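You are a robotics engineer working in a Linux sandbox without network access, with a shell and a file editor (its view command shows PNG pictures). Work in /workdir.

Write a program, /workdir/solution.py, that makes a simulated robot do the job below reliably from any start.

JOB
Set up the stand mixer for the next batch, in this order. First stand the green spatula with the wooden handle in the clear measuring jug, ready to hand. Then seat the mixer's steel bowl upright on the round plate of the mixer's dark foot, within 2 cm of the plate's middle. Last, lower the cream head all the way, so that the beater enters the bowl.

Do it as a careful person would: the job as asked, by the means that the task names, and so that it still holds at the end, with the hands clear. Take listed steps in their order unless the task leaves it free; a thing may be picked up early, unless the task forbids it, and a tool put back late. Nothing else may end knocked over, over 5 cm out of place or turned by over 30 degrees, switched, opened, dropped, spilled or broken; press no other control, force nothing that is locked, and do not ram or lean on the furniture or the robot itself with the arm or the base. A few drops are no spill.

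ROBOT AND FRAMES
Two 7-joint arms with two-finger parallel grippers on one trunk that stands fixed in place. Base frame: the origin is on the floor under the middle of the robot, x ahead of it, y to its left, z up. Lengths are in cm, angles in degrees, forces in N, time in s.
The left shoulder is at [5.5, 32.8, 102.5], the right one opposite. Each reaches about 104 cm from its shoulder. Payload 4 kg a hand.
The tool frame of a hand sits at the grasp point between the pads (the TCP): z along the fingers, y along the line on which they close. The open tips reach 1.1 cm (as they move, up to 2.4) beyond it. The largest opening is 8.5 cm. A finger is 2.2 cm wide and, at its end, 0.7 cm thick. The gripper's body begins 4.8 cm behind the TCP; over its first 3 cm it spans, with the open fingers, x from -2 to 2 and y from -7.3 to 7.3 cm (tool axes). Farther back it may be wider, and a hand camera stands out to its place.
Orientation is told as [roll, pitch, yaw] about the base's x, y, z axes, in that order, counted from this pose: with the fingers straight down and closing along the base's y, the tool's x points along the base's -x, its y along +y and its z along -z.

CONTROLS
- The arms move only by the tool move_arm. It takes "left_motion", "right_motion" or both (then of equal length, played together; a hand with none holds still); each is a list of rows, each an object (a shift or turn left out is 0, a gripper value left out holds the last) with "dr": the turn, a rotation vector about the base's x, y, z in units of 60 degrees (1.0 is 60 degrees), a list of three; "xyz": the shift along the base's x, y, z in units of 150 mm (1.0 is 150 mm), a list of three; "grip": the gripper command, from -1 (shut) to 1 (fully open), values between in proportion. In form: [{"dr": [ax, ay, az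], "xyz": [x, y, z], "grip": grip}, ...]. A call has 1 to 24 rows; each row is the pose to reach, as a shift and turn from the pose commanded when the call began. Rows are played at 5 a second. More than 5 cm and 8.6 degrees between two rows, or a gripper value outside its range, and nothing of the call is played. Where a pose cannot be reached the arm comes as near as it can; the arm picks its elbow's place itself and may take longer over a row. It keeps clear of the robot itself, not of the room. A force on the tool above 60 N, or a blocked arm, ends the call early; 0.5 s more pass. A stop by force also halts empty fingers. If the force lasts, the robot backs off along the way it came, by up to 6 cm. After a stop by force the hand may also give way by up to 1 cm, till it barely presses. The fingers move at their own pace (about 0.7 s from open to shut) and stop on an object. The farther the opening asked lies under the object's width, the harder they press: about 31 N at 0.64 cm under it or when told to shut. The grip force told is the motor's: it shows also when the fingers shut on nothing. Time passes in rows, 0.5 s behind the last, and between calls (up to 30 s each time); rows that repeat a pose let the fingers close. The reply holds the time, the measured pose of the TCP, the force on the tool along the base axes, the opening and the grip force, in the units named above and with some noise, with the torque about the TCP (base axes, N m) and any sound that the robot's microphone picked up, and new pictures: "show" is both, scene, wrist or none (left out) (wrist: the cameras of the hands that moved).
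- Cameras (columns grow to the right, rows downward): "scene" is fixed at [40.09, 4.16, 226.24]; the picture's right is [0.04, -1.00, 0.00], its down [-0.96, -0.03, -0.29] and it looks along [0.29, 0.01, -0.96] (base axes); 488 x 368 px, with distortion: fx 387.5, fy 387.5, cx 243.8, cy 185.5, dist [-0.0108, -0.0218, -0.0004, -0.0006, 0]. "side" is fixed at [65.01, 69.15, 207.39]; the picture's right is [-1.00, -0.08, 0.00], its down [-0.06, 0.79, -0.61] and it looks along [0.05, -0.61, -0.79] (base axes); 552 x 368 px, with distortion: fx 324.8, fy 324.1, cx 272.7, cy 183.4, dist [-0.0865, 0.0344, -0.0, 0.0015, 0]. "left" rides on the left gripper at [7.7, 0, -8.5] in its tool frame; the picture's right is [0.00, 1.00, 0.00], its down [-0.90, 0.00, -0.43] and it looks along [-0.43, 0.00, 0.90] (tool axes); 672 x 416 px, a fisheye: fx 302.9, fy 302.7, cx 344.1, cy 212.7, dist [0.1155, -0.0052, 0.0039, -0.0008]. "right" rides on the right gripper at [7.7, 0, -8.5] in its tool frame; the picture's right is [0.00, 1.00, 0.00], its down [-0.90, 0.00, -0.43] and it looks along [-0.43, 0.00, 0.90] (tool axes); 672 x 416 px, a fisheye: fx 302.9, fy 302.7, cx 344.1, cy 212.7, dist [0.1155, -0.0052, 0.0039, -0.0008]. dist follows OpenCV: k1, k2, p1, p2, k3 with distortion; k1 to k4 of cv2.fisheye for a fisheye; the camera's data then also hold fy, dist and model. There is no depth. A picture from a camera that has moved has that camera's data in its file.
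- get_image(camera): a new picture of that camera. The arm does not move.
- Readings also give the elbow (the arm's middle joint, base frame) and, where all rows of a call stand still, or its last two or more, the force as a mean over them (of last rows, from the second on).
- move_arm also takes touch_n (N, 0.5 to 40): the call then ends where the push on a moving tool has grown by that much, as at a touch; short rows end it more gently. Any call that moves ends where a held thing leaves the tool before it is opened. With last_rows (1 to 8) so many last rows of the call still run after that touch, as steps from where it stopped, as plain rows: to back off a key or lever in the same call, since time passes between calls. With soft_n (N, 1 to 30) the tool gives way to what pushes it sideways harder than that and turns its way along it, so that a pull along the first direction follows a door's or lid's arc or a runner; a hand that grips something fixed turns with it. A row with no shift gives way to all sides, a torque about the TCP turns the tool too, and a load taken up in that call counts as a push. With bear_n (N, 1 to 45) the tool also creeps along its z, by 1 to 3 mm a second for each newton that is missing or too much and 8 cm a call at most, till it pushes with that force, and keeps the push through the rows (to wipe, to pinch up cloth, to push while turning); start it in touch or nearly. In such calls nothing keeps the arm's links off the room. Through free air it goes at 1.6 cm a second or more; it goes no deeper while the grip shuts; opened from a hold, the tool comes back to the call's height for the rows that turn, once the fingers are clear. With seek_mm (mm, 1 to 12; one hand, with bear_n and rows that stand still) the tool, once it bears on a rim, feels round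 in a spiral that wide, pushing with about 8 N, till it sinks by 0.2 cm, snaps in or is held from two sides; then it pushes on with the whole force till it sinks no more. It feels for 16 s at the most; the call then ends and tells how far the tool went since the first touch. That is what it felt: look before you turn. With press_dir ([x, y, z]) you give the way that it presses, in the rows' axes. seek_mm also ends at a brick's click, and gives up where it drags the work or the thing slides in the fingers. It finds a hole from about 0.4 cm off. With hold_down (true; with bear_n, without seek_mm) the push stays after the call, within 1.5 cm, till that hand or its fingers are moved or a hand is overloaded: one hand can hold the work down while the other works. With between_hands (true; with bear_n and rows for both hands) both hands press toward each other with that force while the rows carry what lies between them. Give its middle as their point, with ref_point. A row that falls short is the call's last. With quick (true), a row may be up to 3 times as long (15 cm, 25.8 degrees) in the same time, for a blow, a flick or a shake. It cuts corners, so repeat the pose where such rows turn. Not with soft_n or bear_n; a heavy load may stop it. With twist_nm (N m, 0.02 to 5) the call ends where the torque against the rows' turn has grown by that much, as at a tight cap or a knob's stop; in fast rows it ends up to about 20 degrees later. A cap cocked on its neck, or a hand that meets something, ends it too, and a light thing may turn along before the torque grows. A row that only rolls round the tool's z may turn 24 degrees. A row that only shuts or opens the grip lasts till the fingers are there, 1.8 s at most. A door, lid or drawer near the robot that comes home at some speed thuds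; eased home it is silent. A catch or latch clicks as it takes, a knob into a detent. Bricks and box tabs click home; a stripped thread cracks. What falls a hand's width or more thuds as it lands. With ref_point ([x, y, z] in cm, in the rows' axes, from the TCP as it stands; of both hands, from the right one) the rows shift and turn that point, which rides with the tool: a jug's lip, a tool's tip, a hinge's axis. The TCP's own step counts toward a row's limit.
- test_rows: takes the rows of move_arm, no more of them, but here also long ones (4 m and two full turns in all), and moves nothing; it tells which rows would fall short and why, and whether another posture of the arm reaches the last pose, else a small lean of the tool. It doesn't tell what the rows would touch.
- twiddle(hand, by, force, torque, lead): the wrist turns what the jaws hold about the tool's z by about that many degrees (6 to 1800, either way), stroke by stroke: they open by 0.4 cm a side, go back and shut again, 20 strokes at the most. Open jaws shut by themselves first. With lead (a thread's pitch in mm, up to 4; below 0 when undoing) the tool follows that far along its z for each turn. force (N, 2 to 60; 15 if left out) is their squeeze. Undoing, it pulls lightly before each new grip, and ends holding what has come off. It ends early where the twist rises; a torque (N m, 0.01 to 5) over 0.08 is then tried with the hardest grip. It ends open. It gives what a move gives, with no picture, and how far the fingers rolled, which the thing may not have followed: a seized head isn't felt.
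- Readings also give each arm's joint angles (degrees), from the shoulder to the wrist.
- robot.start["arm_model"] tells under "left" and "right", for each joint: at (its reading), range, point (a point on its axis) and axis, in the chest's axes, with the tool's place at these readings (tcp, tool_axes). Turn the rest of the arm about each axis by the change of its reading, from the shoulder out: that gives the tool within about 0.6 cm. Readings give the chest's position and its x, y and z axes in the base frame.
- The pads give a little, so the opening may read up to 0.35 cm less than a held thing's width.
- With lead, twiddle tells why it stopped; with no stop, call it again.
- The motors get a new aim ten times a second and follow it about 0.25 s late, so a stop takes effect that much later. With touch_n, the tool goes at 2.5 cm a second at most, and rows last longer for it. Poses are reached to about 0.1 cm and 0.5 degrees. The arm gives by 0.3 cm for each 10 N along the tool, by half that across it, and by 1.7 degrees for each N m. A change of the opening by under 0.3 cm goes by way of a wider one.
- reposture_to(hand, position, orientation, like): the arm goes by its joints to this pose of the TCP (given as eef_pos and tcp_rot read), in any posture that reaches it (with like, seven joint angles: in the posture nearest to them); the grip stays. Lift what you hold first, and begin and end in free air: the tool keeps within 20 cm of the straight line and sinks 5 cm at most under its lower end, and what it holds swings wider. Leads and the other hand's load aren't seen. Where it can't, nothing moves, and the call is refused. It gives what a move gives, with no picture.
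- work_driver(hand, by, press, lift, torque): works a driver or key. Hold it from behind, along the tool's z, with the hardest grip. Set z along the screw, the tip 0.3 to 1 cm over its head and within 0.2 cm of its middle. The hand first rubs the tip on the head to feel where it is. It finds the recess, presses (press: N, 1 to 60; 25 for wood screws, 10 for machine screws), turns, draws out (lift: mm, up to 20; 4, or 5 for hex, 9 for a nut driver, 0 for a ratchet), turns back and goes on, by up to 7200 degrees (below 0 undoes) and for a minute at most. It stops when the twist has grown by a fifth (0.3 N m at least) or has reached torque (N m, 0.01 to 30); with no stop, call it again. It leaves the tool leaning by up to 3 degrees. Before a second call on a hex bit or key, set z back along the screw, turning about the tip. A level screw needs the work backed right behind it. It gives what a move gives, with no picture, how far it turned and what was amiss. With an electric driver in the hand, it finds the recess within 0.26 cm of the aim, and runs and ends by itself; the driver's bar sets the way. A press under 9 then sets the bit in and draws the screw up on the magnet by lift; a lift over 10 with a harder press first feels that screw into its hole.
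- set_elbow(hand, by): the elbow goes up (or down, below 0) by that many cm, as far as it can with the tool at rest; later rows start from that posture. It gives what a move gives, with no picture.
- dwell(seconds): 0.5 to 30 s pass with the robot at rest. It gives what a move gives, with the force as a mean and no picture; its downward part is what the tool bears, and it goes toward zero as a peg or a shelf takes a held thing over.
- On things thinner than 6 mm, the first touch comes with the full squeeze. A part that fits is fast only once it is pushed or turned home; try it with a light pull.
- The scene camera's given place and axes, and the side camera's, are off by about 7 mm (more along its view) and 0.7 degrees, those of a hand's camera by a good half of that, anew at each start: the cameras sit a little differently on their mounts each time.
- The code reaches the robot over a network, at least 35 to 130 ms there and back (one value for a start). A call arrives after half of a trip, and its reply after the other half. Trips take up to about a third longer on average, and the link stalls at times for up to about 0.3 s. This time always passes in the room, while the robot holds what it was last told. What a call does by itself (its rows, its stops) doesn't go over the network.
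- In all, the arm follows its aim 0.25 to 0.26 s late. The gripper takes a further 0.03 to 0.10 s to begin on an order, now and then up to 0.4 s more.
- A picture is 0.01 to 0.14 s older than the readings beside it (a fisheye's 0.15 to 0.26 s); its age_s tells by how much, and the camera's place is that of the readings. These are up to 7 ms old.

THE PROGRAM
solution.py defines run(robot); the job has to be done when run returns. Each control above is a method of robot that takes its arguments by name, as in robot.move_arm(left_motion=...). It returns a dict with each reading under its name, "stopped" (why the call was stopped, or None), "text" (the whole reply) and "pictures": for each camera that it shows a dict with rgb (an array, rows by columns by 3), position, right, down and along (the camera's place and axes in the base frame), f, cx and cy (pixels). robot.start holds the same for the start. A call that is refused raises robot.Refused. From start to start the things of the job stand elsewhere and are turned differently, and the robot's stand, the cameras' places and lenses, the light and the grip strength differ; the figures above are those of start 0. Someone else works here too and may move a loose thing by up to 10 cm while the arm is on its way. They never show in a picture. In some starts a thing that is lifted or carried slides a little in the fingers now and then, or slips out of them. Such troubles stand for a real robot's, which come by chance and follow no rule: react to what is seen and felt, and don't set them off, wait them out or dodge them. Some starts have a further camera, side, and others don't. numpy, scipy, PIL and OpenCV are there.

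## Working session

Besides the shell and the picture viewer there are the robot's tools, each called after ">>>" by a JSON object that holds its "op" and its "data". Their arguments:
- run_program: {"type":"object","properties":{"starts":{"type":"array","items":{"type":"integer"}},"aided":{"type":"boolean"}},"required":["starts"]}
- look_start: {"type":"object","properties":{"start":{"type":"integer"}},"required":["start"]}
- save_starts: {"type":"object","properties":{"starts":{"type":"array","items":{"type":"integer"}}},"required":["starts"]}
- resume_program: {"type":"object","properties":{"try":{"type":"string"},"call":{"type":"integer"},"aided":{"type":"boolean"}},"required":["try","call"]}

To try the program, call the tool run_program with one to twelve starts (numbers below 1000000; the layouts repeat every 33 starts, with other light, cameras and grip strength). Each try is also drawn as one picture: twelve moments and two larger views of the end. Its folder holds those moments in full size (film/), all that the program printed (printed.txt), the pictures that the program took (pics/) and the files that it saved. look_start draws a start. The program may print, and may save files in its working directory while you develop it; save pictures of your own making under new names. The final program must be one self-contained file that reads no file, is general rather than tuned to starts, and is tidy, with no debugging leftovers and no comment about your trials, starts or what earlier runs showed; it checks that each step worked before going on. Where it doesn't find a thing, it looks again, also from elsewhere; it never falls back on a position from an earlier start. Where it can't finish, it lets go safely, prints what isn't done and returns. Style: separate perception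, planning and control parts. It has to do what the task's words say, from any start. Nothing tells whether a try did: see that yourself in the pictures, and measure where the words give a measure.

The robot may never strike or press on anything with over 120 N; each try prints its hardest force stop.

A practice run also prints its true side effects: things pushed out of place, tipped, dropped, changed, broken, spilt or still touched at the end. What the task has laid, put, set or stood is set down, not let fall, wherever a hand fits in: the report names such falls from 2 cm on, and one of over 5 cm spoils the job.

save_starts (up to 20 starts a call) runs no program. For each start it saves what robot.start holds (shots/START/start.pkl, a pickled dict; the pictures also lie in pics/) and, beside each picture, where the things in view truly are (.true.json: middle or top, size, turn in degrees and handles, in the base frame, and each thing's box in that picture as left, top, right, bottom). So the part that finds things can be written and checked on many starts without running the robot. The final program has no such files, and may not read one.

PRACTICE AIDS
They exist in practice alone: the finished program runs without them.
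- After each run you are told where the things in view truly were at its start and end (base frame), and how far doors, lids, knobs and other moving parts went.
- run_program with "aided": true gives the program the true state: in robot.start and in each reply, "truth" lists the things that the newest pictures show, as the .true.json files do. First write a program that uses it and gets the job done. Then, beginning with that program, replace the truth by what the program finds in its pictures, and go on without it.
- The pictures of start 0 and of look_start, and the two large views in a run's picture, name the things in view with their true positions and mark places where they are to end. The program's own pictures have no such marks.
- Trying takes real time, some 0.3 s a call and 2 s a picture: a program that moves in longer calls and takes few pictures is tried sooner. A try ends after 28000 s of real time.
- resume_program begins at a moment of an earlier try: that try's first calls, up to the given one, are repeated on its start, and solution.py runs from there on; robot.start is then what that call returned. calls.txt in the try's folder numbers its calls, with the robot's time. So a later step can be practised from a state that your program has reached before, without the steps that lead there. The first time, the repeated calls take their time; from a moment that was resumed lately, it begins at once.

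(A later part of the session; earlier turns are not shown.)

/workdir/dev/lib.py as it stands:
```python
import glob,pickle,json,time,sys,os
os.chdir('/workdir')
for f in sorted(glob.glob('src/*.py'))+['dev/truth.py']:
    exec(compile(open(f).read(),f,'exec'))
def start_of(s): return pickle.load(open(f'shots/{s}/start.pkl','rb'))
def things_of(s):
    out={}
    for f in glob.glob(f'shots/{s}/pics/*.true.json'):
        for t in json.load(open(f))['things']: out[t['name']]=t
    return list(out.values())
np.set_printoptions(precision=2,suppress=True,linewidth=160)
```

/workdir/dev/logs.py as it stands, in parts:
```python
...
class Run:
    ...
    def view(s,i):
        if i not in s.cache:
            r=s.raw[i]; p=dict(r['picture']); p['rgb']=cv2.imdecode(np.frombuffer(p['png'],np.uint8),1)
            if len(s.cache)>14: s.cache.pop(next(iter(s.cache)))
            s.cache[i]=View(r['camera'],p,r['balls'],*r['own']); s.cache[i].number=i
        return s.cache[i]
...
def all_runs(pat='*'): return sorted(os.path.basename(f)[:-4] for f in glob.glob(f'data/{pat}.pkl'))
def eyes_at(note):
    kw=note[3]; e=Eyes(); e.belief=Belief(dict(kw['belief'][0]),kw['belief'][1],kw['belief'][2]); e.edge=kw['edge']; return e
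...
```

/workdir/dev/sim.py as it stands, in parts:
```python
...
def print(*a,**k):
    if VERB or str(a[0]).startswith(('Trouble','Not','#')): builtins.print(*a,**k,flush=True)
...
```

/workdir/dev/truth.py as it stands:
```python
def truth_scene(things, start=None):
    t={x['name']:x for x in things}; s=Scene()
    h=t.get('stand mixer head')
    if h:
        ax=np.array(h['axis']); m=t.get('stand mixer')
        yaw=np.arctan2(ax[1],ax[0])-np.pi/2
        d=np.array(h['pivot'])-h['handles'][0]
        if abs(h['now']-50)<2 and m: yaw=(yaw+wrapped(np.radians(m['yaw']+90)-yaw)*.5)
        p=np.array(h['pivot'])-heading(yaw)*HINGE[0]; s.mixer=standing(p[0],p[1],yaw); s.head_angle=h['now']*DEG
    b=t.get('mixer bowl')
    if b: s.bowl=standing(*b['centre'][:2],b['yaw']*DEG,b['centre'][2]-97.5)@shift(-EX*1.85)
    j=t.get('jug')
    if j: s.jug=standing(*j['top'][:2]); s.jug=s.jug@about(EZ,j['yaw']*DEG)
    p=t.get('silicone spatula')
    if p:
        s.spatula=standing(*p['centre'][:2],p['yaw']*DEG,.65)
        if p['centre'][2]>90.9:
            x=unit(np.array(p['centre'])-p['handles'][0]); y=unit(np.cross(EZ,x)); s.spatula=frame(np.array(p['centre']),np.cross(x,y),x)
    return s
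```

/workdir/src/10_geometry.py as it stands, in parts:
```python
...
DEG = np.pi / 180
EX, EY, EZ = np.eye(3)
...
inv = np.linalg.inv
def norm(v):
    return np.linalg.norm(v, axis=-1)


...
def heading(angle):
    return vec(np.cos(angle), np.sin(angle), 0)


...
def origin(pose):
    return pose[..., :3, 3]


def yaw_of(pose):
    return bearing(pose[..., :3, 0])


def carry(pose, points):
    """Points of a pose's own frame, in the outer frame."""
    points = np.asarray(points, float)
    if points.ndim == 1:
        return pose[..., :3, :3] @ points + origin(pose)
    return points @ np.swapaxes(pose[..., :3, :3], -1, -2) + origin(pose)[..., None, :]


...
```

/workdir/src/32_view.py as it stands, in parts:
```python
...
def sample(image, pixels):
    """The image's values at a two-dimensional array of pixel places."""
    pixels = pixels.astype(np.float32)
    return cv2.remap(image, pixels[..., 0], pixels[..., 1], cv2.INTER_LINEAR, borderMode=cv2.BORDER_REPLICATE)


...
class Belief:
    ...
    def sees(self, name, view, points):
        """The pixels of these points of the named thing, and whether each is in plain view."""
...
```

```bash
cd /workdir; cat src/70_job.py; cat dev/build.sh dev/det.sh
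```

```text
# ======================================================================================
# The job
# ======================================================================================

LOADS = {"spatula": SPATULA_BALLS, "bowl": BOWL_BALLS}
WIDTHS = {"spatula": (0.9, 3.0), "bowl": (0.15, 2.4)}       # openings at which a hand holds the thing
SEAT_TOLERANCE = 1.7
HEAD_TOLERANCE = 1.5 * DEG
ATTEMPTS = 25


@dataclass
class Hold:
    """A thing in a hand."""
    hand: Hand
    name: str
    held: np.ndarray        # its pose in the tool frame
    rest: np.ndarray        # a posture from which it can be lowered and let go

    @property
    def pose(self):
        return self.hand.tool @ self.held

    @property
    def firm(self):
        least, most = WIDTHS[self.name]
        return least < self.hand.opening < most


class Worker:
    """Moving, looking and holding: what the steps of the job are made of."""

    def __init__(self, robot):
        self.rig, self.eyes = Rig(robot), Eyes()
        self.hold = None
        self.focus = self.eyes.focus(self.rig.first_views())
        self.parked = set()
        self.dead_ends = {name: [] for name in HANDS}
        self.poor_views = []

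    @property
    def scene(self):
        scene = self.eyes.scene()
        return replace(scene, **{self.hold.name: self.hold.pose}) if self.hold else scene

    # ---- getting about

    def planner(self, hand, reserved=None):
        """A planner for this hand; it keeps clear of what the other is to do by the `reserved` plan."""
        other = self.rig.other(hand)
        coming = [other.arm.balls(q, PINCH) + [0, 0, 0, 3] for q in reserved.postures[::4]] if reserved else []
        return Planner(hand.arm, hand.posture, self.scene, self.rig.shoulders, np.vstack([other.balls] + coming),
                       self.dead_ends[hand.name])

    def travel(self, hand, posture):
        """Take the arm through free air to a posture; returns whether there was a way."""
        planner, hold = self.planner(hand), self.hold
        if hold and hold.hand is hand:
            space = planner.space(hand.opening, placed(hold.held, LOADS[hold.name]), **{hold.name: None})
            route = plan_route(space, hand.posture, posture, planner.landing_risk)
        else:
            route = plan_route(planner.space(hand.opening), hand.posture, posture)
        if route is None:
            self.dead_ends[hand.name].append(posture)
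            return False
        self.parked.discard(hand.name)
        hand.travel(route)
        return True

    def go(self, hand, planning, reserved=None):
        """Take the hand to the first pose of the plan that `planning` makes with its planner."""
        for _ in range(3):
            plan = planning(self.planner(hand, reserved))
            if plan and self.travel(hand, plan.postures[0]):
                return
        raise Trouble(f"the {hand.name} arm can't get to where it is needed")

    def park(self, *hands):
        """Take the hands out of the way, to where their cameras see the workplace."""
        for hand in hands:
            if hand.name not in self.parked:
                self.go(hand, lambda planner: planner.overview(self.focus))
                self.parked.add(hand.name)

    def best_hand(self, name, cost):
        """The hand for which `cost`, given its planner, is least."""
        costs = [cost(self.planner(hand)) for hand in self.rig.hands]
        if np.isinf(min(costs)):
            raise Trouble(f"neither hand can get at the {name}")
        return self.rig.hands[np.argmin(costs)]

    def home_in(self, hand, planning, observe):
        """Look and correct the hand's pose above its work till nothing changes any more; returns the plan."""
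        corrected = False
        for _ in range(8):
            observe()
            plan = planning(self.planner(hand), stay=True)
            if plan is None:
                self.go(hand, planning)
                corrected = False
                continue
            move, rotvec = difference(hand.tool, plan.poses["above"])
            print("  home %.2f" % plan.cost, move, rotvec / DEG)
            hand.glide([plan.poses["above"]])
            if corrected and norm(move) < 0.6 and norm(rotvec) < 4 * DEG:
                return plan
            corrected = True
        raise Trouble("what is seen keeps changing")

    # ---- looking

    def look(self, *hands, fixed=False):
        if self.hold:
            self.eyes.put(self.hold.name, self.hold.pose)
        return self.rig.look(*hands, fixed=fixed)

    def track(self, name, views):
        if not self.eyes.track(name, views):
            raise Trouble(f"the {name} doesn't show where it is expected")

    def locate(self, *names):
        """Make sure where these things are, looking from more and more places if need be."""
        free = [hand for hand in self.rig.hands if not (self.hold and self.hold.hand is hand)]
        views = []
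        for aside in (0, -35, 35):
            target = self.focus + heading(bearing(self.focus) + np.pi / 2) * aside
            for hand in free:
                if aside:
                    self.go(hand, lambda planner: planner.overview(target, -aside / 4))
                else:
                    self.park(hand)
            views += self.look(*free, fixed=not aside)
            names = [name for name in names if not self.eyes.find(name, views)]
            if not names:
                return views
        raise Trouble(f"the {' and the '.join(names)} can't be found")

    def peer(self, hand, name, target, distance, elevation, reserved=None):
        """New views, with this hand's camera near the target and away from where it has seen poorly."""
        self.go(hand, lambda planner: planner.close_view(name, target, distance, elevation, self.poor_views), reserved)
        return self.look(*self.rig.hands, fixed=True)

    def nearer_hand(self, place):
        return min(self.rig.hands, key=lambda hand: apart(hand.arm.shoulder, place))

    # ---- holding

    @staticmethod
    def reach_around(hand, name, plan):
        if abs(plan.opening - hand.opening) > 0.4:
            hand.grip(plan.opening)
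        touched = hand.feel([plan.poses["grasp"]], touch=4)
        if touched and norm(origin(hand.tool) - origin(plan.poses["grasp"])) > 0.6:
            hand.glide([plan.poses["above"]], touch=None)
            raise Trouble(f"the fingers met something on their way to the {name}")

    def pick_up(self, hand, name, planning):
        self.park(self.rig.other(hand))
        hand.grip(PINCH)
        self.go(hand, planning)
        plan = self.home_in(hand, planning, lambda: self.track(name, self.look(hand)))
        self.reach_around(hand, name, plan)
        hand.grip(0)
        self.hold = Hold(hand, name, inv(hand.tool) @ getattr(self.scene, name), hand.posture)
        self.check_grip()
        hand.glide([shift(EZ * (2.5 if name == "bowl" else SPATULA_LIFT)) @ hand.tool], touch=20)
        self.hold.rest = hand.posture

    def check_grip(self, views=None):
        """Make sure that the thing is still in the fingers and, given views, see how it lies there."""
        hold = self.hold
        if not hold.firm:
            raise Trouble(f"the {hold.name} isn't in the fingers")
        if views:
            pose = self.eyes.in_hand(hold.name, hold.pose, hold.hand.tool, views)
            if pose is None:
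                self.put_down(f"it doesn't show how the {hold.name} lies in the fingers")
            hold.held = inv(hold.hand.tool) @ pose

    def let_go(self, opening=PINCH, clear=None):
        hold, self.hold = self.hold, None
        self.eyes.put(hold.name, hold.pose)
        hold.hand.grip(opening)
        hold.hand.glide([shift(EZ * 2.5) @ hold.hand.tool @ shift(-EZ * 5) if clear is None else clear])

    def put_down(self, why):
        """Set the held thing down where it is safe, to be picked up anew."""
        hold = self.hold
        if hold.name != "bowl" or off_centre(hold.pose, self.scene.mixer) > NEAR_PLATE:
            self.travel(hold.hand, hold.rest)
        lowest = placed(hold.pose, LOADS[hold.name]) @ [0, 0, 1, -1]
        hold.hand.feel([shift(EZ * (WORKTOP - 3 - lowest.min())) @ hold.hand.tool], touch=4)
        self.let_go()
        raise Trouble(why)

    def recover(self):
        """A hand that has lost its load, or missed it, opens and draws back."""
        if self.hold and not self.hold.firm:
            hand, pose = self.hold.hand, self.hold.pose
            self.eyes.put(self.hold.name, standing(*origin(pose)[:2], yaw_of(pose)))
            self.hold = None
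            hand.grip(PINCH)
            hand.feel([shift(EZ * 2.5) @ hand.tool @ shift(-EZ * 5)], touch=5)


class Job(Worker):
    """The steps of the job. Each begins by looking, so it can be taken up again after any trouble."""

    def __init__(self, robot):
        super().__init__(robot)
        self.steps = {"find the things": self.survey,
                      "stand the spatula in the jug": self.stand_spatula,
                      "seat the bowl on the plate": self.seat_bowl,
                      "lower the head": self.lower_head}
        self.done = set()

    def carry_on(self):
        self.recover()
        for step in self.steps.values():
            if step not in self.done:
                step()
                self.done.add(step)

    def give_up(self):
        with suppress(Trouble):
            self.recover()
            if self.hold:
                self.put_down("")
        for hand in self.rig.hands:
            with suppress(Trouble):
                self.park(hand)
        print("Not done:", "; ".join(task for task, step in self.steps.items() if step not in self.done))

    def survey(self):
        views = self.locate("mixer", "bowl")
        self.focus = origin(self.scene.mixer) + EZ * 10
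        self.eyes.map_room(views)
        self.find_jug(views)

    def find_jug(self, far_views):
        """The clear jug shows well only from near and above, so each likely place gets a close look."""
        for place in self.eyes.jug_places(far_views):
            hand = self.rig.other(self.hold.hand) if self.hold else self.nearer_hand(place)
            if not self.hold:
                self.park(self.rig.other(hand))
            if self.eyes.track("jug", self.peer(hand, "jug", place + EZ * 4, 34, 65 * DEG), place):
                return
        raise Trouble("the jug can't be found")

    # ---- spatula

    def spatula_stands(self):
        self.eyes.track("jug", self.locate("spatula"))
        return stands_in(self.scene.spatula, self.scene.jug)

    def stand_spatula(self):
        if not self.hold:
            if self.spatula_stands():
                return
            self.take_spatula()
        self.lower_spatula(self.hold.hand, self.rig.other(self.hold.hand))
        if not self.spatula_stands():
            raise Trouble("the spatula doesn't stand in the jug")

    def take_spatula(self):
        def cost(planner):
            pick = planner.spatula_pick()
            stand = pick and planner.spatula_stand(inv(pick.poses["grasp"]) @ planner.scene.spatula)
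            return pick.cost + (0 if stand else 10) if pick else np.inf
        hand = self.best_hand("spatula", cost)
        self.pick_up(hand, "spatula", Planner.spatula_pick)
        self.check_grip(self.look(hand))

    def lay_spatula_aside(self, hand):
        plan = self.planner(hand).spatula_draw_in(self.hold.held)
        if plan:
            hand.glide([plan.poses["aside"]])
            self.hold.rest = hand.posture
        self.put_down("the spatula can't be stood in the jug with this grip")

    def watch_jug(self, watcher, reserved):
        for _ in range(3):
            target = origin(self.scene.jug) + EZ * 7
            if self.eyes.track("jug", self.peer(watcher, "jug", target, 42, 65 * DEG, reserved)):
                return
            self.poor_views.append(carry(watcher.tool, LENS))
        self.find_jug(self.locate())
        raise Trouble("the jug had to be found anew")

    def lower_spatula(self, hand, watcher):
        """The holding hand can't see the jug under it, so the other one watches."""
        def planning(planner, stay=False):
            return planner.spatula_stand(self.hold.held, stay)

        def observe():
            views = self.look(watcher, hand, fixed=True)
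            self.check_grip(views)
            if not self.eyes.track("jug", views):
                self.poor_views.append(carry(watcher.tool, LENS))
                raise Trouble("the jug doesn't show under the spatula")
        plan = self.planner(hand).spatula_carry(self.hold.held) or planning(self.planner(hand))
        if plan is None:
            self.lay_spatula_aside(hand)
        self.watch_jug(watcher, plan)
        plan = self.planner(hand).spatula_carry(self.hold.held)
        if plan:
            hand.glide(plan.stretch("way 0", "above"), touch=None)
        else:
            self.go(hand, planning)
        plan = self.home_in(hand, planning, observe)
        jug = origin(self.scene.jug)
        touched = hand.feel([shift(-EZ * 1.5) @ plan.poses["down"]], touch=3)
        short = origin(hand.tool) - origin(plan.poses["down"])
        print("  tip", touched, short)
        self.eyes.track("jug", self.look(watcher, fixed=True))
        if not touched or short[2] > 1.2 or apart(origin(self.scene.jug), jug) > 1.5:
            hand.glide([plan.poses["above"]], touch=None)
            raise Trouble("the blade didn't come to rest on the jug's floor")
        offset = shift(short + EZ * 0.15)
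        hand.feel([offset @ plan.poses["leant"]], touch=3)
        self.let_go(PINCH + 1.5, offset @ plan.poses["clear"])

    # ---- bowl

    def bowl_is_seated(self):
        self.locate("mixer", "bowl")
        return is_seated(self.scene.bowl, self.scene.mixer, SEAT_TOLERANCE)

    def take_bowl(self):
        bowl = self.scene.bowl
        if off_centre(bowl, self.scene.mixer) > NEAR_PLATE:
            views = self.peer(self.nearer_hand(origin(bowl)), "bowl", carry(bowl, EZ * BOWL_HEIGHT), 28, 85 * DEG)
            self.track("bowl", views)
            self.eyes.see_bowl_handle(views)
        hand = self.best_hand("bowl", lambda planner: getattr(planner.bowl_pick(), "cost", np.inf))
        self.pick_up(hand, "bowl", Planner.bowl_pick)

    def seat_bowl(self):
        if not self.hold:
            if self.bowl_is_seated():
                return
            self.take_bowl()
        hand = self.hold.hand
        plan = self.bring_bowl(hand)
        touched = hand.feel([shift(-EZ * 1.5) @ plan.poses["seated"]], touch=4)
        short = origin(hand.tool) - origin(plan.poses["seated"])
        print("  seat", touched, short)
        if not touched or short[2] > 1.2:
            hand.glide([plan.poses["over"]], touch=None)
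            raise Trouble("the bowl didn't come to rest on the plate")
        self.let_go()
        self.eyes.track("bowl", self.look(hand))
        if not self.bowl_is_seated():
            raise Trouble("the bowl isn't in the plate's middle")

    def bring_bowl(self, hand):
        """Carry the bowl to just over the plate's middle; returns the plan for setting it down."""
        righted = False
        for _ in range(7):
            far = off_centre(self.hold.pose, self.scene.mixer) > NEAR_PLATE
            views = self.look(hand) if far else self.look(*self.rig.hands, fixed=True)
            self.check_grip(views)
            if not far:
                self.track("mixer", views)
            plan = self.planner(hand).bowl_seat(self.hold.held, righting=0 if righted else 1)
            if plan is None:
                self.put_down("the bowl can't be brought to the plate with this grip")
            if "entry" in plan.poses:
                hand.glide(plan.stretch("way 0", "entry"), touch=None, pace=0.5)
                continue
            correction = norm(origin(plan.poses["over"]) - origin(hand.tool))
            hand.glide([plan.poses["over"]])
            if righted and correction < 0.5:
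                return plan
            righted = True
        raise Trouble("the bowl keeps sliding in the fingers")

    # ---- head

    def lower_head(self):
        self.eyes.see_head(self.locate("mixer"))
        if self.scene.head_angle > HEAD_TOLERANCE:
            self.pull_head(self.best_hand("head", lambda planner: getattr(planner.head_pull(), "cost", np.inf)))
        self.park(*self.rig.hands)
        self.eyes.see_head(self.look(*self.rig.hands, fixed=True))
        if self.scene.head_angle > HEAD_TOLERANCE:
            raise Trouble("the head isn't all the way down")

    def pull_head(self, hand):
        def observe():
            views = self.look(*self.rig.hands, fixed=True)
            self.track("mixer", views)
            if self.eyes.track("bowl", views) and not is_seated(self.scene.bowl, self.scene.mixer, 2.0):
                self.done.discard(self.seat_bowl)
                raise Trouble("the bowl has left the plate's middle")
        self.park(self.rig.other(hand))
        hand.grip(BAR_OPENING)
        self.go(hand, Planner.head_pull)
        plan = self.home_in(hand, Planner.head_pull, observe)
        self.reach_around(hand, "head's bar", plan)
        try:
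            hand.grip(1.7)
            stopped = hand.feel(plan.stretch("arc 0", "beyond"), touch=15)
            print("  head", stopped, origin(hand.tool) - origin(plan.poses["arc 9"]))
        finally:
            hand.grip(2.8)
            hand.feel([hand.tool @ shift(-EZ * 8)], touch=10)
            self.eyes.see_head(self.look(*self.rig.hands, fixed=True))


def run(robot):
    job = Job(robot)
    for _ in range(ATTEMPTS):
        try:
            job.carry_on()
        except Trouble as trouble:
            print(f"Trouble: {trouble}.")
        else:
            print("Done: the spatula stands in the jug, the bowl is on the plate and the head is down.")
            return
    job.give_up()
#!/bin/bash
cd /workdir
case $1 in
 log) (cat src/*.py dev/truth.py dev/logger.py; echo "NO_SIDE=False"; cat dev/watch.py) > solution.py;;
 noside) (cat src/*.py dev/truth.py dev/logger.py; echo "NO_SIDE=True"; cat dev/watch.py) > solution.py;;
 *) cat src/*.py > solution.py;;
esac
[ -n "$2" ] && cat $2 >> solution.py
python3 -c "import ast;ast.parse(open('solution.py').read())" && wc -l solution.py
#!/bin/bash
sed 's/move_arm stopped: stopped in row \([0-9]*\) (\([a-z]*\) hand): the force on the tool changed by as much.*/touch row \1 \2/; s/  */ /g; s/\[ /[/g' $1/detail.txt | cut -c1-170
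```

```bash
cd /workdir; ls runs | tail -12; dev/det.sh runs/013_start16 | head -150
```

```text
011_start20
011_start21
011_start22
011_start8
011_start9
012_start18
013_start0
013_start12
013_start16
013_start18
013_start3
013_start7
== survey call 0 t=0 cpu=0
 find mixer v4+3 True s0.60 1.2s [72.61 -4.74 90. ] yaw -0 tilt 0 err [-0.09 0.26 0. ] 0.2deg
 find bowl v4+3 True s0.50 1.3s [73.46 25.67 89.99] yaw 19 tilt 0 err [-0.09 0.89 -0.01] 19.4deg <<<<<<
 find bag v4+3 True s0.49 0.6s [89.11 -61.2 90.05] yaw 178 tilt 0 
 map_room bag v4+3 s0.49 1.0s [89.11 -61.2 90.05] yaw 178 tilt 0 
 jug_places v4+3 s0.00 2.9s [[72.18 -37.48] [78.14 -52.42] [100.4 11.79] [53.29 -6.83]] 
 track jug v7+3 True s0.25 0.5s [72.03 -37.59 90.05] yaw -9 tilt 0 err [-0.37 0.41 0.05] 0.0deg
== stand_spatula call 23 t=44 cpu=9
 find spatula v10+3 True s0.55 3.2s [52.45 -15.74 90.7 ] yaw 82 tilt 0 err [-0.35 0.16 0.05] 0.3deg
 track jug v10+3 True s0.27 0.3s [71.94 -37.66 90.09] yaw -9 tilt 0 err [-0.46 0.34 0.09] 0.0deg
 track spatula v13+1 True s0.64 0.3s [52.79 -15.96 90.69] yaw 82 tilt 0 err [-0.01 -0.06 0.04] 0.4deg
 home 7.82 [0.33 -0.21 -0.01] [0.11 -0.12 -0.4 ]
 track spatula v14+1 True s0.64 0.2s [52.8 -15.96 90.69] yaw 82 tilt 0 err [-0. -0.06 0.04] 0.4deg
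 home 7.80 [0.05 -0.04 0.07] [0.12 -0.12 0.07]
 [41] move_arm stopped: stopped in row 2 (right hand): the held thing left the tool; the commanded pose is now the measured one
Trouble: the right arm stopped: stopped in row 2 (right hand): the held thing left the tool; the commanded pose is now the measured one.
== stand_spatula call 43 t=82 cpu=17
 find spatula v15+3 True s0.56 3.4s [52.44 -16.01 90.73] yaw 81 tilt 4 err [-0.16 -0.01 0.08] 0.6deg
 track jug v15+3 True s0.26 0.5s [72.16 -37.89 90.08] yaw -9 tilt 0 err [-0.24 0.11 0.08] 0.0deg
 track spatula v18+1 True s0.65 0.2s [52.57 -16.01 90.68] yaw 82 tilt 4 err [-0.03 -0.01 0.03] 0.3deg
 home 7.99 [0.09 0.06 0.05] [0.55 -0.18 0.17]
 track spatula v19+1 True s0.65 0.3s [52.58 -16.04 90.68] yaw 82 tilt 4 err [-0.02 -0.04 0.03] 0.3deg
 home 7.94 [0.03 -0.09 -0.11] [-0.06 -0.09 0.07]
 in_hand spatula v20+1 s0.59 0.3s [52.81 -16.03 96.3 ] yaw 81 tilt 4 err [0.01 -0.03 0.1 ] 0.5deg
 track jug v21+3 True s0.26 0.3s [72.36 -38.28 90.09] yaw -9 tilt 0 err [-0.04 -0.28 0.09] 0.0deg
 [68] move_arm stopped: stopped in row 12 (right hand): the held thing left the tool; the commanded pose is now the measured one
Trouble: the right arm stopped: stopped in row 12 (right hand): the held thing left the tool; the commanded pose is now the measured one.
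== stand_spatula call 70 t=131 cpu=27
 find spatula v24+3 True s0.54 2.6s [59.83 -22.8 90.64] yaw 108 tilt 2 shifted [-0.86 1.65 0.64] err [-0.07 -0.4 -0.01] 0.4deg
 track jug v24+3 True s0.25 0.6s [72.24 -38.22 90.1 ] yaw -9 tilt 0 err [-0.16 -0.22 0.1 ] 0.0deg
 track spatula v27+1 True s0.65 0.1s [60.05 -22.75 90.69] yaw 108 tilt 1 err [0.15 -0.35 0.04] 0.2deg
 home 25.81 [0.21 0.12 0.05] [-0.1 -0.21 0.33]
 track spatula v28+1 True s0.65 0.1s [60. -22.75 90.7 ] yaw 108 tilt 1 err [0.1 -0.35 0.05] 0.1deg
 home 25.79 [0.07 0.01 -0.01] [0.04 0.38 -0.1 ]
 in_hand spatula v29+1 s0.54 0.3s [59.3 -21.05 91.79] yaw 109 tilt 11 shifted [-0.55 2.06 -4.75] err [-1. 2.95 1.14] 0.3deg <<<<<<
 [93] move_arm stopped: stopped in row 1 (right hand): the held thing left the tool; the commanded pose is now the measured one
Trouble: the right arm stopped: stopped in row 1 (right hand): the held thing left the tool; the commanded pose is now the measured one.
== stand_spatula call 95 t=175 cpu=34
 find spatula v30+3 True s0.55 2.3s [60.22 -24.18 90.79] yaw 109 tilt 4 shifted [0.93 -3.11 0.79] err [-0.08 -0.18 0.14] 0.4deg
 track jug v30+3 True s0.24 0.4s [72.23 -38.06 90.12] yaw -8 tilt 0 err [-0.17 -0.06 0.12] 0.0deg
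 track spatula v33+1 True s0.64 0.1s [60.34 -24.19 90.77] yaw 109 tilt 4 err [0.04 -0.19 0.12] 0.2deg
 home 26.21 [0.08 0.01 0.03] [-0.02 -0.01 -0.12]
 track spatula v34+1 True s0.65 0.1s [60.35 -24.21 90.77] yaw 109 tilt 4 err [0.05 -0.21 0.12] 0.2deg
 home 26.24 [0. 0.13 -0.02] [-0.16 0.04 -0.09]
 in_hand spatula v35+1 s0.59 0.3s [60.37 -24.55 95.77] yaw 109 tilt 6 err [0.07 -0.55 -0.13] 0.2deg
 [117] touch row 3 right
Trouble: the spatula can't be stood in the jug with this grip.
== stand_spatula call 119 t=223 cpu=39
 find spatula v36+3 True s0.56 3.0s [54.08 -6.06 90.73] yaw 89 tilt 6 err [-0.02 -0.26 0.08] 0.1deg
 track jug v36+3 True s0.25 0.6s [72.28 -38. 90.13] yaw -8 tilt 0 err [-0.12 -0. 0.13] 0.0deg
 track spatula v39+1 True s0.65 0.3s [54.12 -5.98 90.63] yaw 89 tilt 5 err [0.02 -0.18 -0.02] 0.2deg
 home 8.32 [0.08 0.1 -0.11] [0.7 0.09 0.21]
 track spatula v40+1 True s0.65 0.3s [54.11 -5.85 90.62] yaw 89 tilt 4 err [0.01 -0.05 -0.03] 0.2deg
 home 8.30 [-0. 0.18 -0.05] [0.02 -0.3 0.14]
 in_hand spatula v41+1 s0.58 0.3s [54.01 -5.92 96.01] yaw 90 tilt 5 err [0.01 -0.12 0.01] 0.0deg
Trouble: the left arm can't get to where it is needed.
== stand_spatula call 139 t=259 cpu=56
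 track jug v42+3 True s0.18 0.3s [72.38 -38.07 90.13] yaw -8 tilt 0 err [-0.02 -0.07 0.13] 0.0deg
 in_hand spatula v45+3 s0.41 0.7s [71.84 -37.99 122.25] yaw -35 tilt 88 err [-0.06 0.01 0.35] 0.0deg
 track jug v45+3 True s0.20 0.2s [72.42 -37.99 90.13] yaw -8 tilt 0 err [0.02 0.01 0.13] 0.0deg
 home 0.89 [0.16 0.42 -0.21] [0.98 1.4 -0.87]
 in_hand spatula v48+3 s0.43 0.6s [71.88 -37.39 122.04] yaw -140 tilt 90 err [-0.02 0.01 0.34] 0.0deg
 track jug v48+3 False s0.11 0.4s [72.44 -37.97 90.13] yaw -8 tilt 0 err [0.04 0.03 0.13] 0.0deg
Trouble: the jug doesn't show under the spatula.
== stand_spatula call 155 t=290 cpu=64
 track jug v51+3 False s0.13 0.4s [72.44 -37.97 90.13] yaw -8 tilt 0 err [0.04 0.03 0.13] 0.0deg
 track jug v54+3 False s0.13 0.4s [72.44 -37.97 90.13] yaw -8 tilt 0 err [0.04 0.03 0.13] 0.0deg
 track jug v57+3 True s0.14 0.4s [72.55 -38.19 90.13] yaw -8 tilt 0 err [0.15 -0.19 0.13] 0.0deg
 in_hand spatula v60+3 s0.45 0.5s [71.94 -37.42 121.82] yaw -95 tilt 90 err [0.04 -0.12 0.22] 0.0deg
 track jug v60+3 True s0.17 0.2s [72.66 -38.48 90.14] yaw -8 tilt 0 err [0.26 -0.48 0.14] 0.0deg
 home 0.81 [0.24 -0.46 0.18] [0.38 -0.04 -1.44]
 in_hand spatula v63+3 s0.44 0.6s [72.14 -37.89 121.95] yaw 57 tilt 90 err [0.04 -0.09 0.25] 0.0deg
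 track jug v63+3 True s0.18 0.3s [72.77 -38.71 90.14] yaw -8 tilt 0 err [0.37 -0.71 0.14] 0.0deg
 home 0.86 [0.14 -0.19 0.03] [-0.14 0.09 -0.7 ]
 [179] touch row 7 right
 tip True [-0.16 0.22 0.06]
 track jug v66+2 True s0.20 0.1s [72.77 -38.56 90.14] yaw -8 tilt 0 err [0.37 -0.56 0.14] 0.0deg
 [182] touch row 2 right
 find spatula v68+3 True s0.41 4.0s [75.04 -41.87 102.89] yaw 125 tilt 69 shifted [2.28 -3.02 -0.97] err [0.14 -0.17 0.09] 0.0deg
 track jug v68+3 True s0.22 0.4s [72.46 -38.32 90.15] yaw -7 tilt 0 err [0.16 -0.32 0.15] 0.0deg
== seat_bowl call 193 t=338 cpu=74
 find mixer v71+3 True s0.59 1.6s [72.84 -5.18 89.9 ] yaw -0 tilt 0 err [0.14 -0.18 -0.1 ] 0.1deg
 find bowl v71+3 True s0.52 1.3s [73.53 25.21 89.88] yaw 19 tilt 0 err [-0. 0.44 -0.13] 19.3deg <<<<<<
 track bowl v74+3 True s0.52 0.6s [73.53 25.28 89.9 ] yaw 19 tilt 0 err [-0. 0.49 -0.11] 18.9deg <<<<<<
 see_bowl_handle bowl v74+3 s0.00 0.1s [73.53 25.28 89.92] yaw -1 tilt 0 err [0.09 -0.13 -0.08] 0.9deg
 track bowl v77+1 True s0.66 0.2s [73.56 25.25 89.9 ] yaw -1 tilt 0 err [0.11 -0.18 -0.1 ] 1.3deg
 home 3.85 [-0.07 0.05 -0.07] [-0.02 0.13 -0.65]
 track bowl v78+1 True s0.65 0.3s [73.59 25.37 89.9 ] yaw -1 tilt 0 err [0.15 -0.07 -0.1 ] 1.4deg
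 home 3.83 [0.05 0.18 0.06] [0.07 -0.4 0.22]
 in_hand bowl v79+1 s0.65 1.5s [72.97 24.91 90.05] yaw 2 tilt 3 shifted [-0.35 -0.34 -2.12] err [-0. 0.09 -0.11] 1.2deg
 in_hand bowl v80+3 s0.51 2.7s [69.85 -0.79 96.94] yaw -49 tilt 4 err [0.13 -0.22 -0.06] 0.6deg
 track mixer v80+3 True s0.46 0.8s [72.83 -5.07 89.92] yaw 0 tilt 0 err [0.13 -0.07 -0.08] 0.0deg
 in_hand bowl v83+3 s0.49 3.3s [71.01 -4.41 94.36] yaw -49 tilt 5 shifted [-1.25 0.03 -1.31] err [0.01 -0.16 0.05] 0.9deg
 track mixer v83+3 True s0.50 0.7s [72.92 -5.05 89.91] yaw 0 tilt 0 err [0.22 -0.05 -0.09] 0.1deg
 [221] touch row 1 left
Trouble: the bowl can't be brought to the plate with this grip.
== seat_bowl call 223 t=397 cpu=92
 find mixer v86+3 True s0.56 1.2s [72.89 -5.12 89.91] yaw 0 tilt 0 err [0.19 -0.12 -0.09] 0.1deg
 find bowl v86+3 True s0.56 1.1s [72.09 -4.29 94.05] yaw -48 tilt 1 shifted [1.08 0.17 0.63] err [0.1 -0.08 -0.05] 0.4deg
== lower_head call 229 t=402 cpu=95
 find mixer v89+3 True s0.57 1.5s [72.9 -5.1 89.91] yaw 0 tilt 0 err [0.2 -0.1 -0.09] 0.0deg
 see_head v89+3 s0.49 1.0s 50.0 
 track mixer v92+3 True s0.46 0.8s [72.92 -5.12 89.91] yaw 0 tilt 0 err [0.22 -0.12 -0.09] 0.0deg
 track bowl v92+3 True s0.55 0.5s [72.08 -4.25 94.05] yaw -47 tilt 1 err [0.11 -0.03 -0.05] 0.8deg
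 home 2.95 [0.05 -0.04 0.02] [0.24 -0.06 0.05]
 track mixer v95+3 True s0.46 1.3s [72.86 -5.11 89.91] yaw 0 tilt 0 err [0.16 -0.11 -0.09] 0.1deg
 track bowl v95+3 True s0.55 0.6s [72.04 -4.23 94.06] yaw -47 tilt 1 err [0.08 -0.02 -0.04] 1.0deg
 home 2.95 [-0.04 0.03 -0.12] [-0.28 0.05 0.1 ]
 [250] touch row 11 right
 head True [0.06 -0.11 -0.32]
 see_head v98+3 s0.43 0.6s 0.0 
 see_head v101+3 s0.47 0.5s 0.5 
Done: the spatula stands in the jug, the bowl is on the plate and the head is down.
== end call 261 t=462 cpu=106 pictures 104
```

```bash
cd /workdir; cat dev/logs.py dev/show.py dev/h4.py dev/watch.py dev/logger.py
```

```text
exec(open('/workdir/dev/lib.py').read()); exec(open('/workdir/dev/vis.py').read())
class Run:
    def __init__(s,name):
        s.name=name; s.raw,s.notes=pickle.load(open(f'data/{name}.pkl','rb')); s.cache={}
    def view(s,i):
        if i not in s.cache:
            r=s.raw[i]; p=dict(r['picture']); p['rgb']=cv2.imdecode(np.frombuffer(p['png'],np.uint8),1)
            if len(s.cache)>14: s.cache.pop(next(iter(s.cache)))
            s.cache[i]=View(r['camera'],p,r['balls'],*r['own']); s.cache[i].number=i
        return s.cache[i]
    def img(s,i): return cv2.imdecode(np.frombuffer(s.raw[i]['picture']['png'],np.uint8),1)[:,:,::-1].copy()
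def all_runs(pat='*'): return sorted(os.path.basename(f)[:-4] for f in glob.glob(f'data/{pat}.pkl'))
def eyes_at(note):
    kw=note[3]; e=Eyes(); e.belief=Belief(dict(kw['belief'][0]),kw['belief'][1],kw['belief'][2]); e.edge=kw['edge']; return e
def crop_at(view,belief,p,rad,size=330,names=None,text=''):
    im=draw(view,belief,names,1.,mask=False) if names else np.asarray(view.picture['rgb'])[:,:,::-1].copy(); eye=belief.eye(view); c=view.project(carry(inv(eye),p)); R=min(rad*view.picture['f']/norm(origin(eye)-p),260)
    k=size/2/R; M=np.array([[k,0,size/2-k*c[0]],[0,k,size/2-k*c[1]]]); im=cv2.warpAffine(im,M,(size,size),flags=cv2.INTER_CUBIC); cv2.putText(im,text,(2,12),0,.45,(0,0,255),1)
    return im,lambda q:view.project(carry(inv(eye),q))*k+M[:,2]
# show.py run:idx ... -> dev/t.png
exec(open('/workdir/dev/logs.py').read())
ims=[]
for a in sys.argv[1:]:
    n,ii=a.split(':'); r=Run(n)
    for i in map(int,ii.split(',')):
        im=r.img(i); cv2.putText(im,f'{n} {i} {r.raw[i]["camera"]}',(4,16),0,.5,(0,0,255),2); 
        c=np.zeros((416,672,3),np.uint8); c[:min(416,im.shape[0]),:min(672,im.shape[1])]=im[:416,:672]; ims.append(c)
while len(ims)%2: ims.append(ims[0]*0)
cv2.imwrite('dev/t.png',np.vstack([np.hstack(ims[i:i+2]) for i in range(0,len(ims),2)]))
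exec(open('/workdir/dev/logs.py').read())
rows=[]
for name in sys.argv[1:]:
    r=Run(name); n=[n for n in r.notes if n[0].startswith('see_bowl')][0]; e=eyes_at(n); views=[r.view(i) for i in n[1]]; b=e.belief.poses['bowl']; sc=truth_scene(list(n[2].values())); row=[]
    for v in views[:3]:
        im,f=crop_at(v,e.belief,carry(b,EZ*11),20,text=name+v.camera); vt=handle_votes(e.belief,[v]); tot=handle_votes(e.belief,views)
        for q in f(carry(b@about(EZ,TURNS[tot.argmax()]),BOWL_HANDLE)): cv2.circle(im,tuple(q.astype(int).tolist()),1,(0,0,255),-1)
        k=np.abs(wrapped(TURNS+yaw_of(b)-yaw_of(sc.bowl)))<10*DEG
        cv2.putText(im,'true %.2f best %.2f'%(vt[k].max(),vt[tot.argmax()]),(2,28),0,.45,(0,0,255),1); row.append(im)
    rows.append(np.hstack(row))
cv2.imwrite('dev/t.png',np.vstack(rows))

# ---------------- dev: log what the real Eyes see (and, in aided runs, their error)
def _err(e,n):
    if not LOG.truth: return ''
    sc=truth_scene(list(LOG.truth.values())); a,b=getattr(e.scene(),n,None),getattr(sc,n,None)
    if a is None or b is None: return ''
    d=origin(a)-origin(b)
    if n=='bowl': d=carry(a,vec(1.85,0,7.5))-carry(b,vec(1.85,0,7.5))
    ang=abs(wrapped(yaw_of(a)-yaw_of(b)))/DEG if n!='jug' and abs(a[2,0])<.8 else 0
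    return f'err {d} {ang:.1f}deg'+(' <<<<<<' if norm(d)>1.2 or ang>12 else '')
def _watch(meth):
    f=getattr(Eyes,meth)
    def g(self,*a):
        views=next(x for x in a if isinstance(x,list)); name=a[0] if isinstance(a[0],str) else {'see_bowl_handle':'bowl','map_room':'bag'}.get(meth,'')
        LOG.note(meth+' '+name,views,args=[x for x in a if x is not views],belief=(self.belief.poses,self.belief.covariance,self.belief.head_angle),edge=self.edge)
        old=self.belief.poses.get(name); self.last=0; t=time.process_time()
        r=f(self,*a); new=self.belief.poses.get(name); out=''
        if new is not None: out=f'{origin(new)} yaw {yaw_of(new)/DEG:.0f} tilt {np.arccos(min(abs(new[2,2]),1))/DEG:.0f}'
        if old is not None and new is not None and norm(origin(new)-origin(old))>1: out+=f' shifted {origin(new)-origin(old)}'
        if meth=='see_head': out=f'{self.belief.head_angle/DEG:.1f}'
        if meth=='jug_places': out=str(np.array(r)[:,:2]).replace('\n','')
        print(f'  {meth} {name} v{views[0].number}+{len(views)} {r if isinstance(r,(bool,np.bool_)) else ""} s{self.last:.2f} {time.process_time()-t:.1f}s {out} {_err(self,name) if name else ""}')
        return r
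    setattr(Eyes,meth,g)
for _m in ('find','track','map_room','jug_places','see_bowl_handle','in_hand','see_head'): _watch(_m)
import os as _os
if NO_SIDE:
    _init=Rig.__init__
    def _i(self,robot): _init(self,robot); self.fixed_cameras=['scene']
    Rig.__init__=_i

# ---------------- dev: logging
import pickle, time
np.set_printoptions(precision=2,suppress=True,linewidth=160)
import builtins
_detail=open('detail.txt','w')
def print(*a,**k):
    builtins.print(*a,**k,file=_detail,flush=True)
    t=' '.join(map(str,a))
    if not t.startswith((' ','==','edge')) or 'MOVED' in t or 'SOUND' in t or ('stopped' in t and 'as was asked' not in t) or t.startswith('== end'): builtins.print(t[:220])
class Log:
    def __init__(s): s.views=[]; s.notes=[]; s.truth={}
    def note(s,what,views,**kw): s.notes.append((what,[v.number for v in views],dict(s.truth),kw))
    def save(s): pickle.dump((s.views,s.notes),open('log.pkl','wb'))
LOG=Log()
_view=Rig.view
def view(self,camera,picture):
    v=_view(self,camera,picture); v.number=len(LOG.views)
    own=[h.opening for h in self.hands if h.name==camera]
    d={k:x for k,x in picture.items() if k!='rgb'}; d['png']=cv2.imencode('.png',np.asarray(picture['rgb']))[1].tobytes()
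    LOG.views.append(dict(camera=camera,picture=d,balls=np.vstack([h.balls for h in self.hands if h.name!=camera]),own=own,truth=dict(LOG.truth),tools={h.name:h.tool for h in self.hands},q={h.name:h.posture for h in self.hands},clock=self.robot.clock))
    return v
Rig.view=view
class Spy:
    def __init__(s,robot): s.r=robot; s.start=robot.start; s.Refused=robot.Refused; s.n=0; s.take(robot.start); s.clock=0
    def take(s,r):
        t=r.get('truth')
        if isinstance(t,dict): t=t.get('things',t)
        for x in t or []: LOG.truth[x['name']]=x
        s.clock=r.get('clock',getattr(s,'clock',0))
    def __getattr__(s,k):
        def f(**kw):
            s.n+=1
            try: r=getattr(s.r,k)(**kw)
            except s.Refused as e: print(f'   [{s.n}] refused {k}',str(e)[:150]); raise
            s.take(r)
            if r.get('stopped'): print(f'   [{s.n}] {k} stopped:',r['stopped'][:200])
            if 'icrophone' in r.get('text','') or 'sound' in r.get('text',''): print(f'   [{s.n}] SOUND',[l for l in r['text'].split('\n') if 'icrophone' in l or 'sound' in l])
            return r
        return f
def timed(name):
    f=getattr(Job,name)
    def g(self,*a,**k):
        print(f'== {name} call {self.rig.robot.n} t={self.rig.robot.clock:.0f} cpu={time.process_time():.0f}'); return f(self,*a,**k)
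    g.__name__=name; setattr(Job,name,g)
for n in ('survey','stand_spatula','seat_bowl','lower_head'): timed(n)
_run=run
def run(robot):
    if hasattr(Eyes,'truth'): Eyes.truth=LOG.truth
    spy=Spy(robot)
    try: _run(spy)
    finally: LOG.save(); print(f'== end call {spy.n} t={spy.clock:.0f} cpu={time.process_time():.0f} pictures {len(LOG.views)}')
```

```bash
cd /workdir; for d in runs/009* runs/010* runs/011* runs/013*; do echo "$d $(grep -c 'left the tool\.*$\|Trouble.*left the tool' $d/printed.txt) $(grep -c Trouble $d/printed.txt)"; done | awk '$3>0'; OMP_NUM_THREADS=1 python3 dev/show.py 013_start16:20,29,35,41
```

```text
runs/011_start10 0 2
runs/011_start14 1 3
runs/011_start15 0 1
runs/011_start16 0 2
runs/011_start18 0 7
runs/011_start19 3 5
runs/011_start20 1 2
runs/011_start21 0 2
runs/011_start22 0 1
runs/011_start8 0 1
runs/013_start12 0 1
runs/013_start16 3 7
runs/013_start18 0 2
runs/013_start7 0 1
```

View /workdir/dev/t.png

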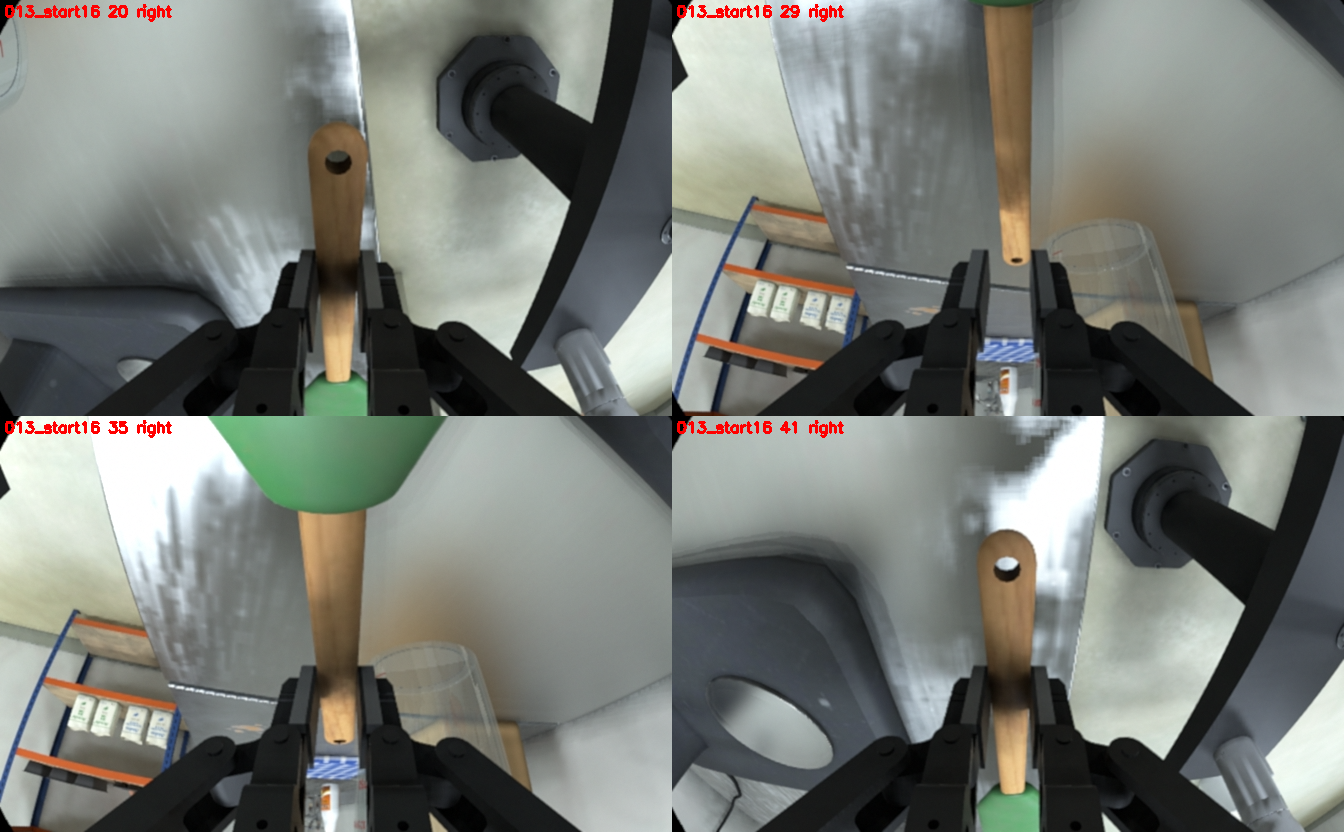

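```bash
cd /workdir; cat > dev/h5.py <<'EOF'
exec(open('/workdir/dev/logs.py').read())
rows=[]
for name in all_runs('013*'):
    r=Run(name); n=[n for n in r.notes if n[0].startswith('see_bowl')][0]; e=eyes_at(n); views=[r.view(i) for i in n[1]]; b=e.belief.poses['bowl']; sc=truth_scene(list(n[2].values()))
    print(name,'true yaw',yaw_of(sc.bowl)/DEG,'edge',yaw_of(e.edge)/DEG,'mixer',yaw_of(sc.mixer)/DEG)
    v=min(views,key=lambda v:norm(origin(v.nominal)-origin(b)))
    print('  eye',carry(inv(sc.bowl),origin(v.nominal)))
    # polar unwrap at height 12.9
    ang,rad=np.meshgrid(np.arange(-180,180,.3)*DEG+yaw_of(sc.bowl),np.arange(18,8.5,-.06))
    P=origin(b)+heading(ang)*rad[...,None]+EZ*12.7
    px,seen=e.belief.sees('bowl',v,P)
    im=sample(np.asarray(v.picture['rgb'])[:,:,::-1].copy(),px); im[~seen]=im[~seen]//2+np.array([0,0,60],np.uint8)
    rows.append(im)
cv2.imwrite('dev/t.png',np.vstack(rows))
EOF
OMP_NUM_THREADS=1 python3 dev/h5.py
```

```text
013_start0 true yaw 0.0 edge 0.6761641409557536 mixer 0.0
  eye [-7.27 -0.21 42.05]
013_start12 true yaw 0.0 edge 1.2812404489801326 mixer 84.92861772105789
  eye [-2.38  1.38 42.96]
013_start16 true yaw 0.0 edge -0.7062528428091919 mixer 0.0
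  eye [-14.21   6.98  37.88]
013_start18 true yaw 0.0 edge 0.2809869585665025 mixer 0.0
  eye [-2.12  0.48 42.87]
013_start3 true yaw 0.0 edge 0.2830015286624117 mixer 5.071382278942123
  eye [-6.62  0.22 42.11]
013_start7 true yaw 0.0 edge 0.13512325229178077 mixer 91.35917900082772
  eye [-2.01  1.49 42.78]
```

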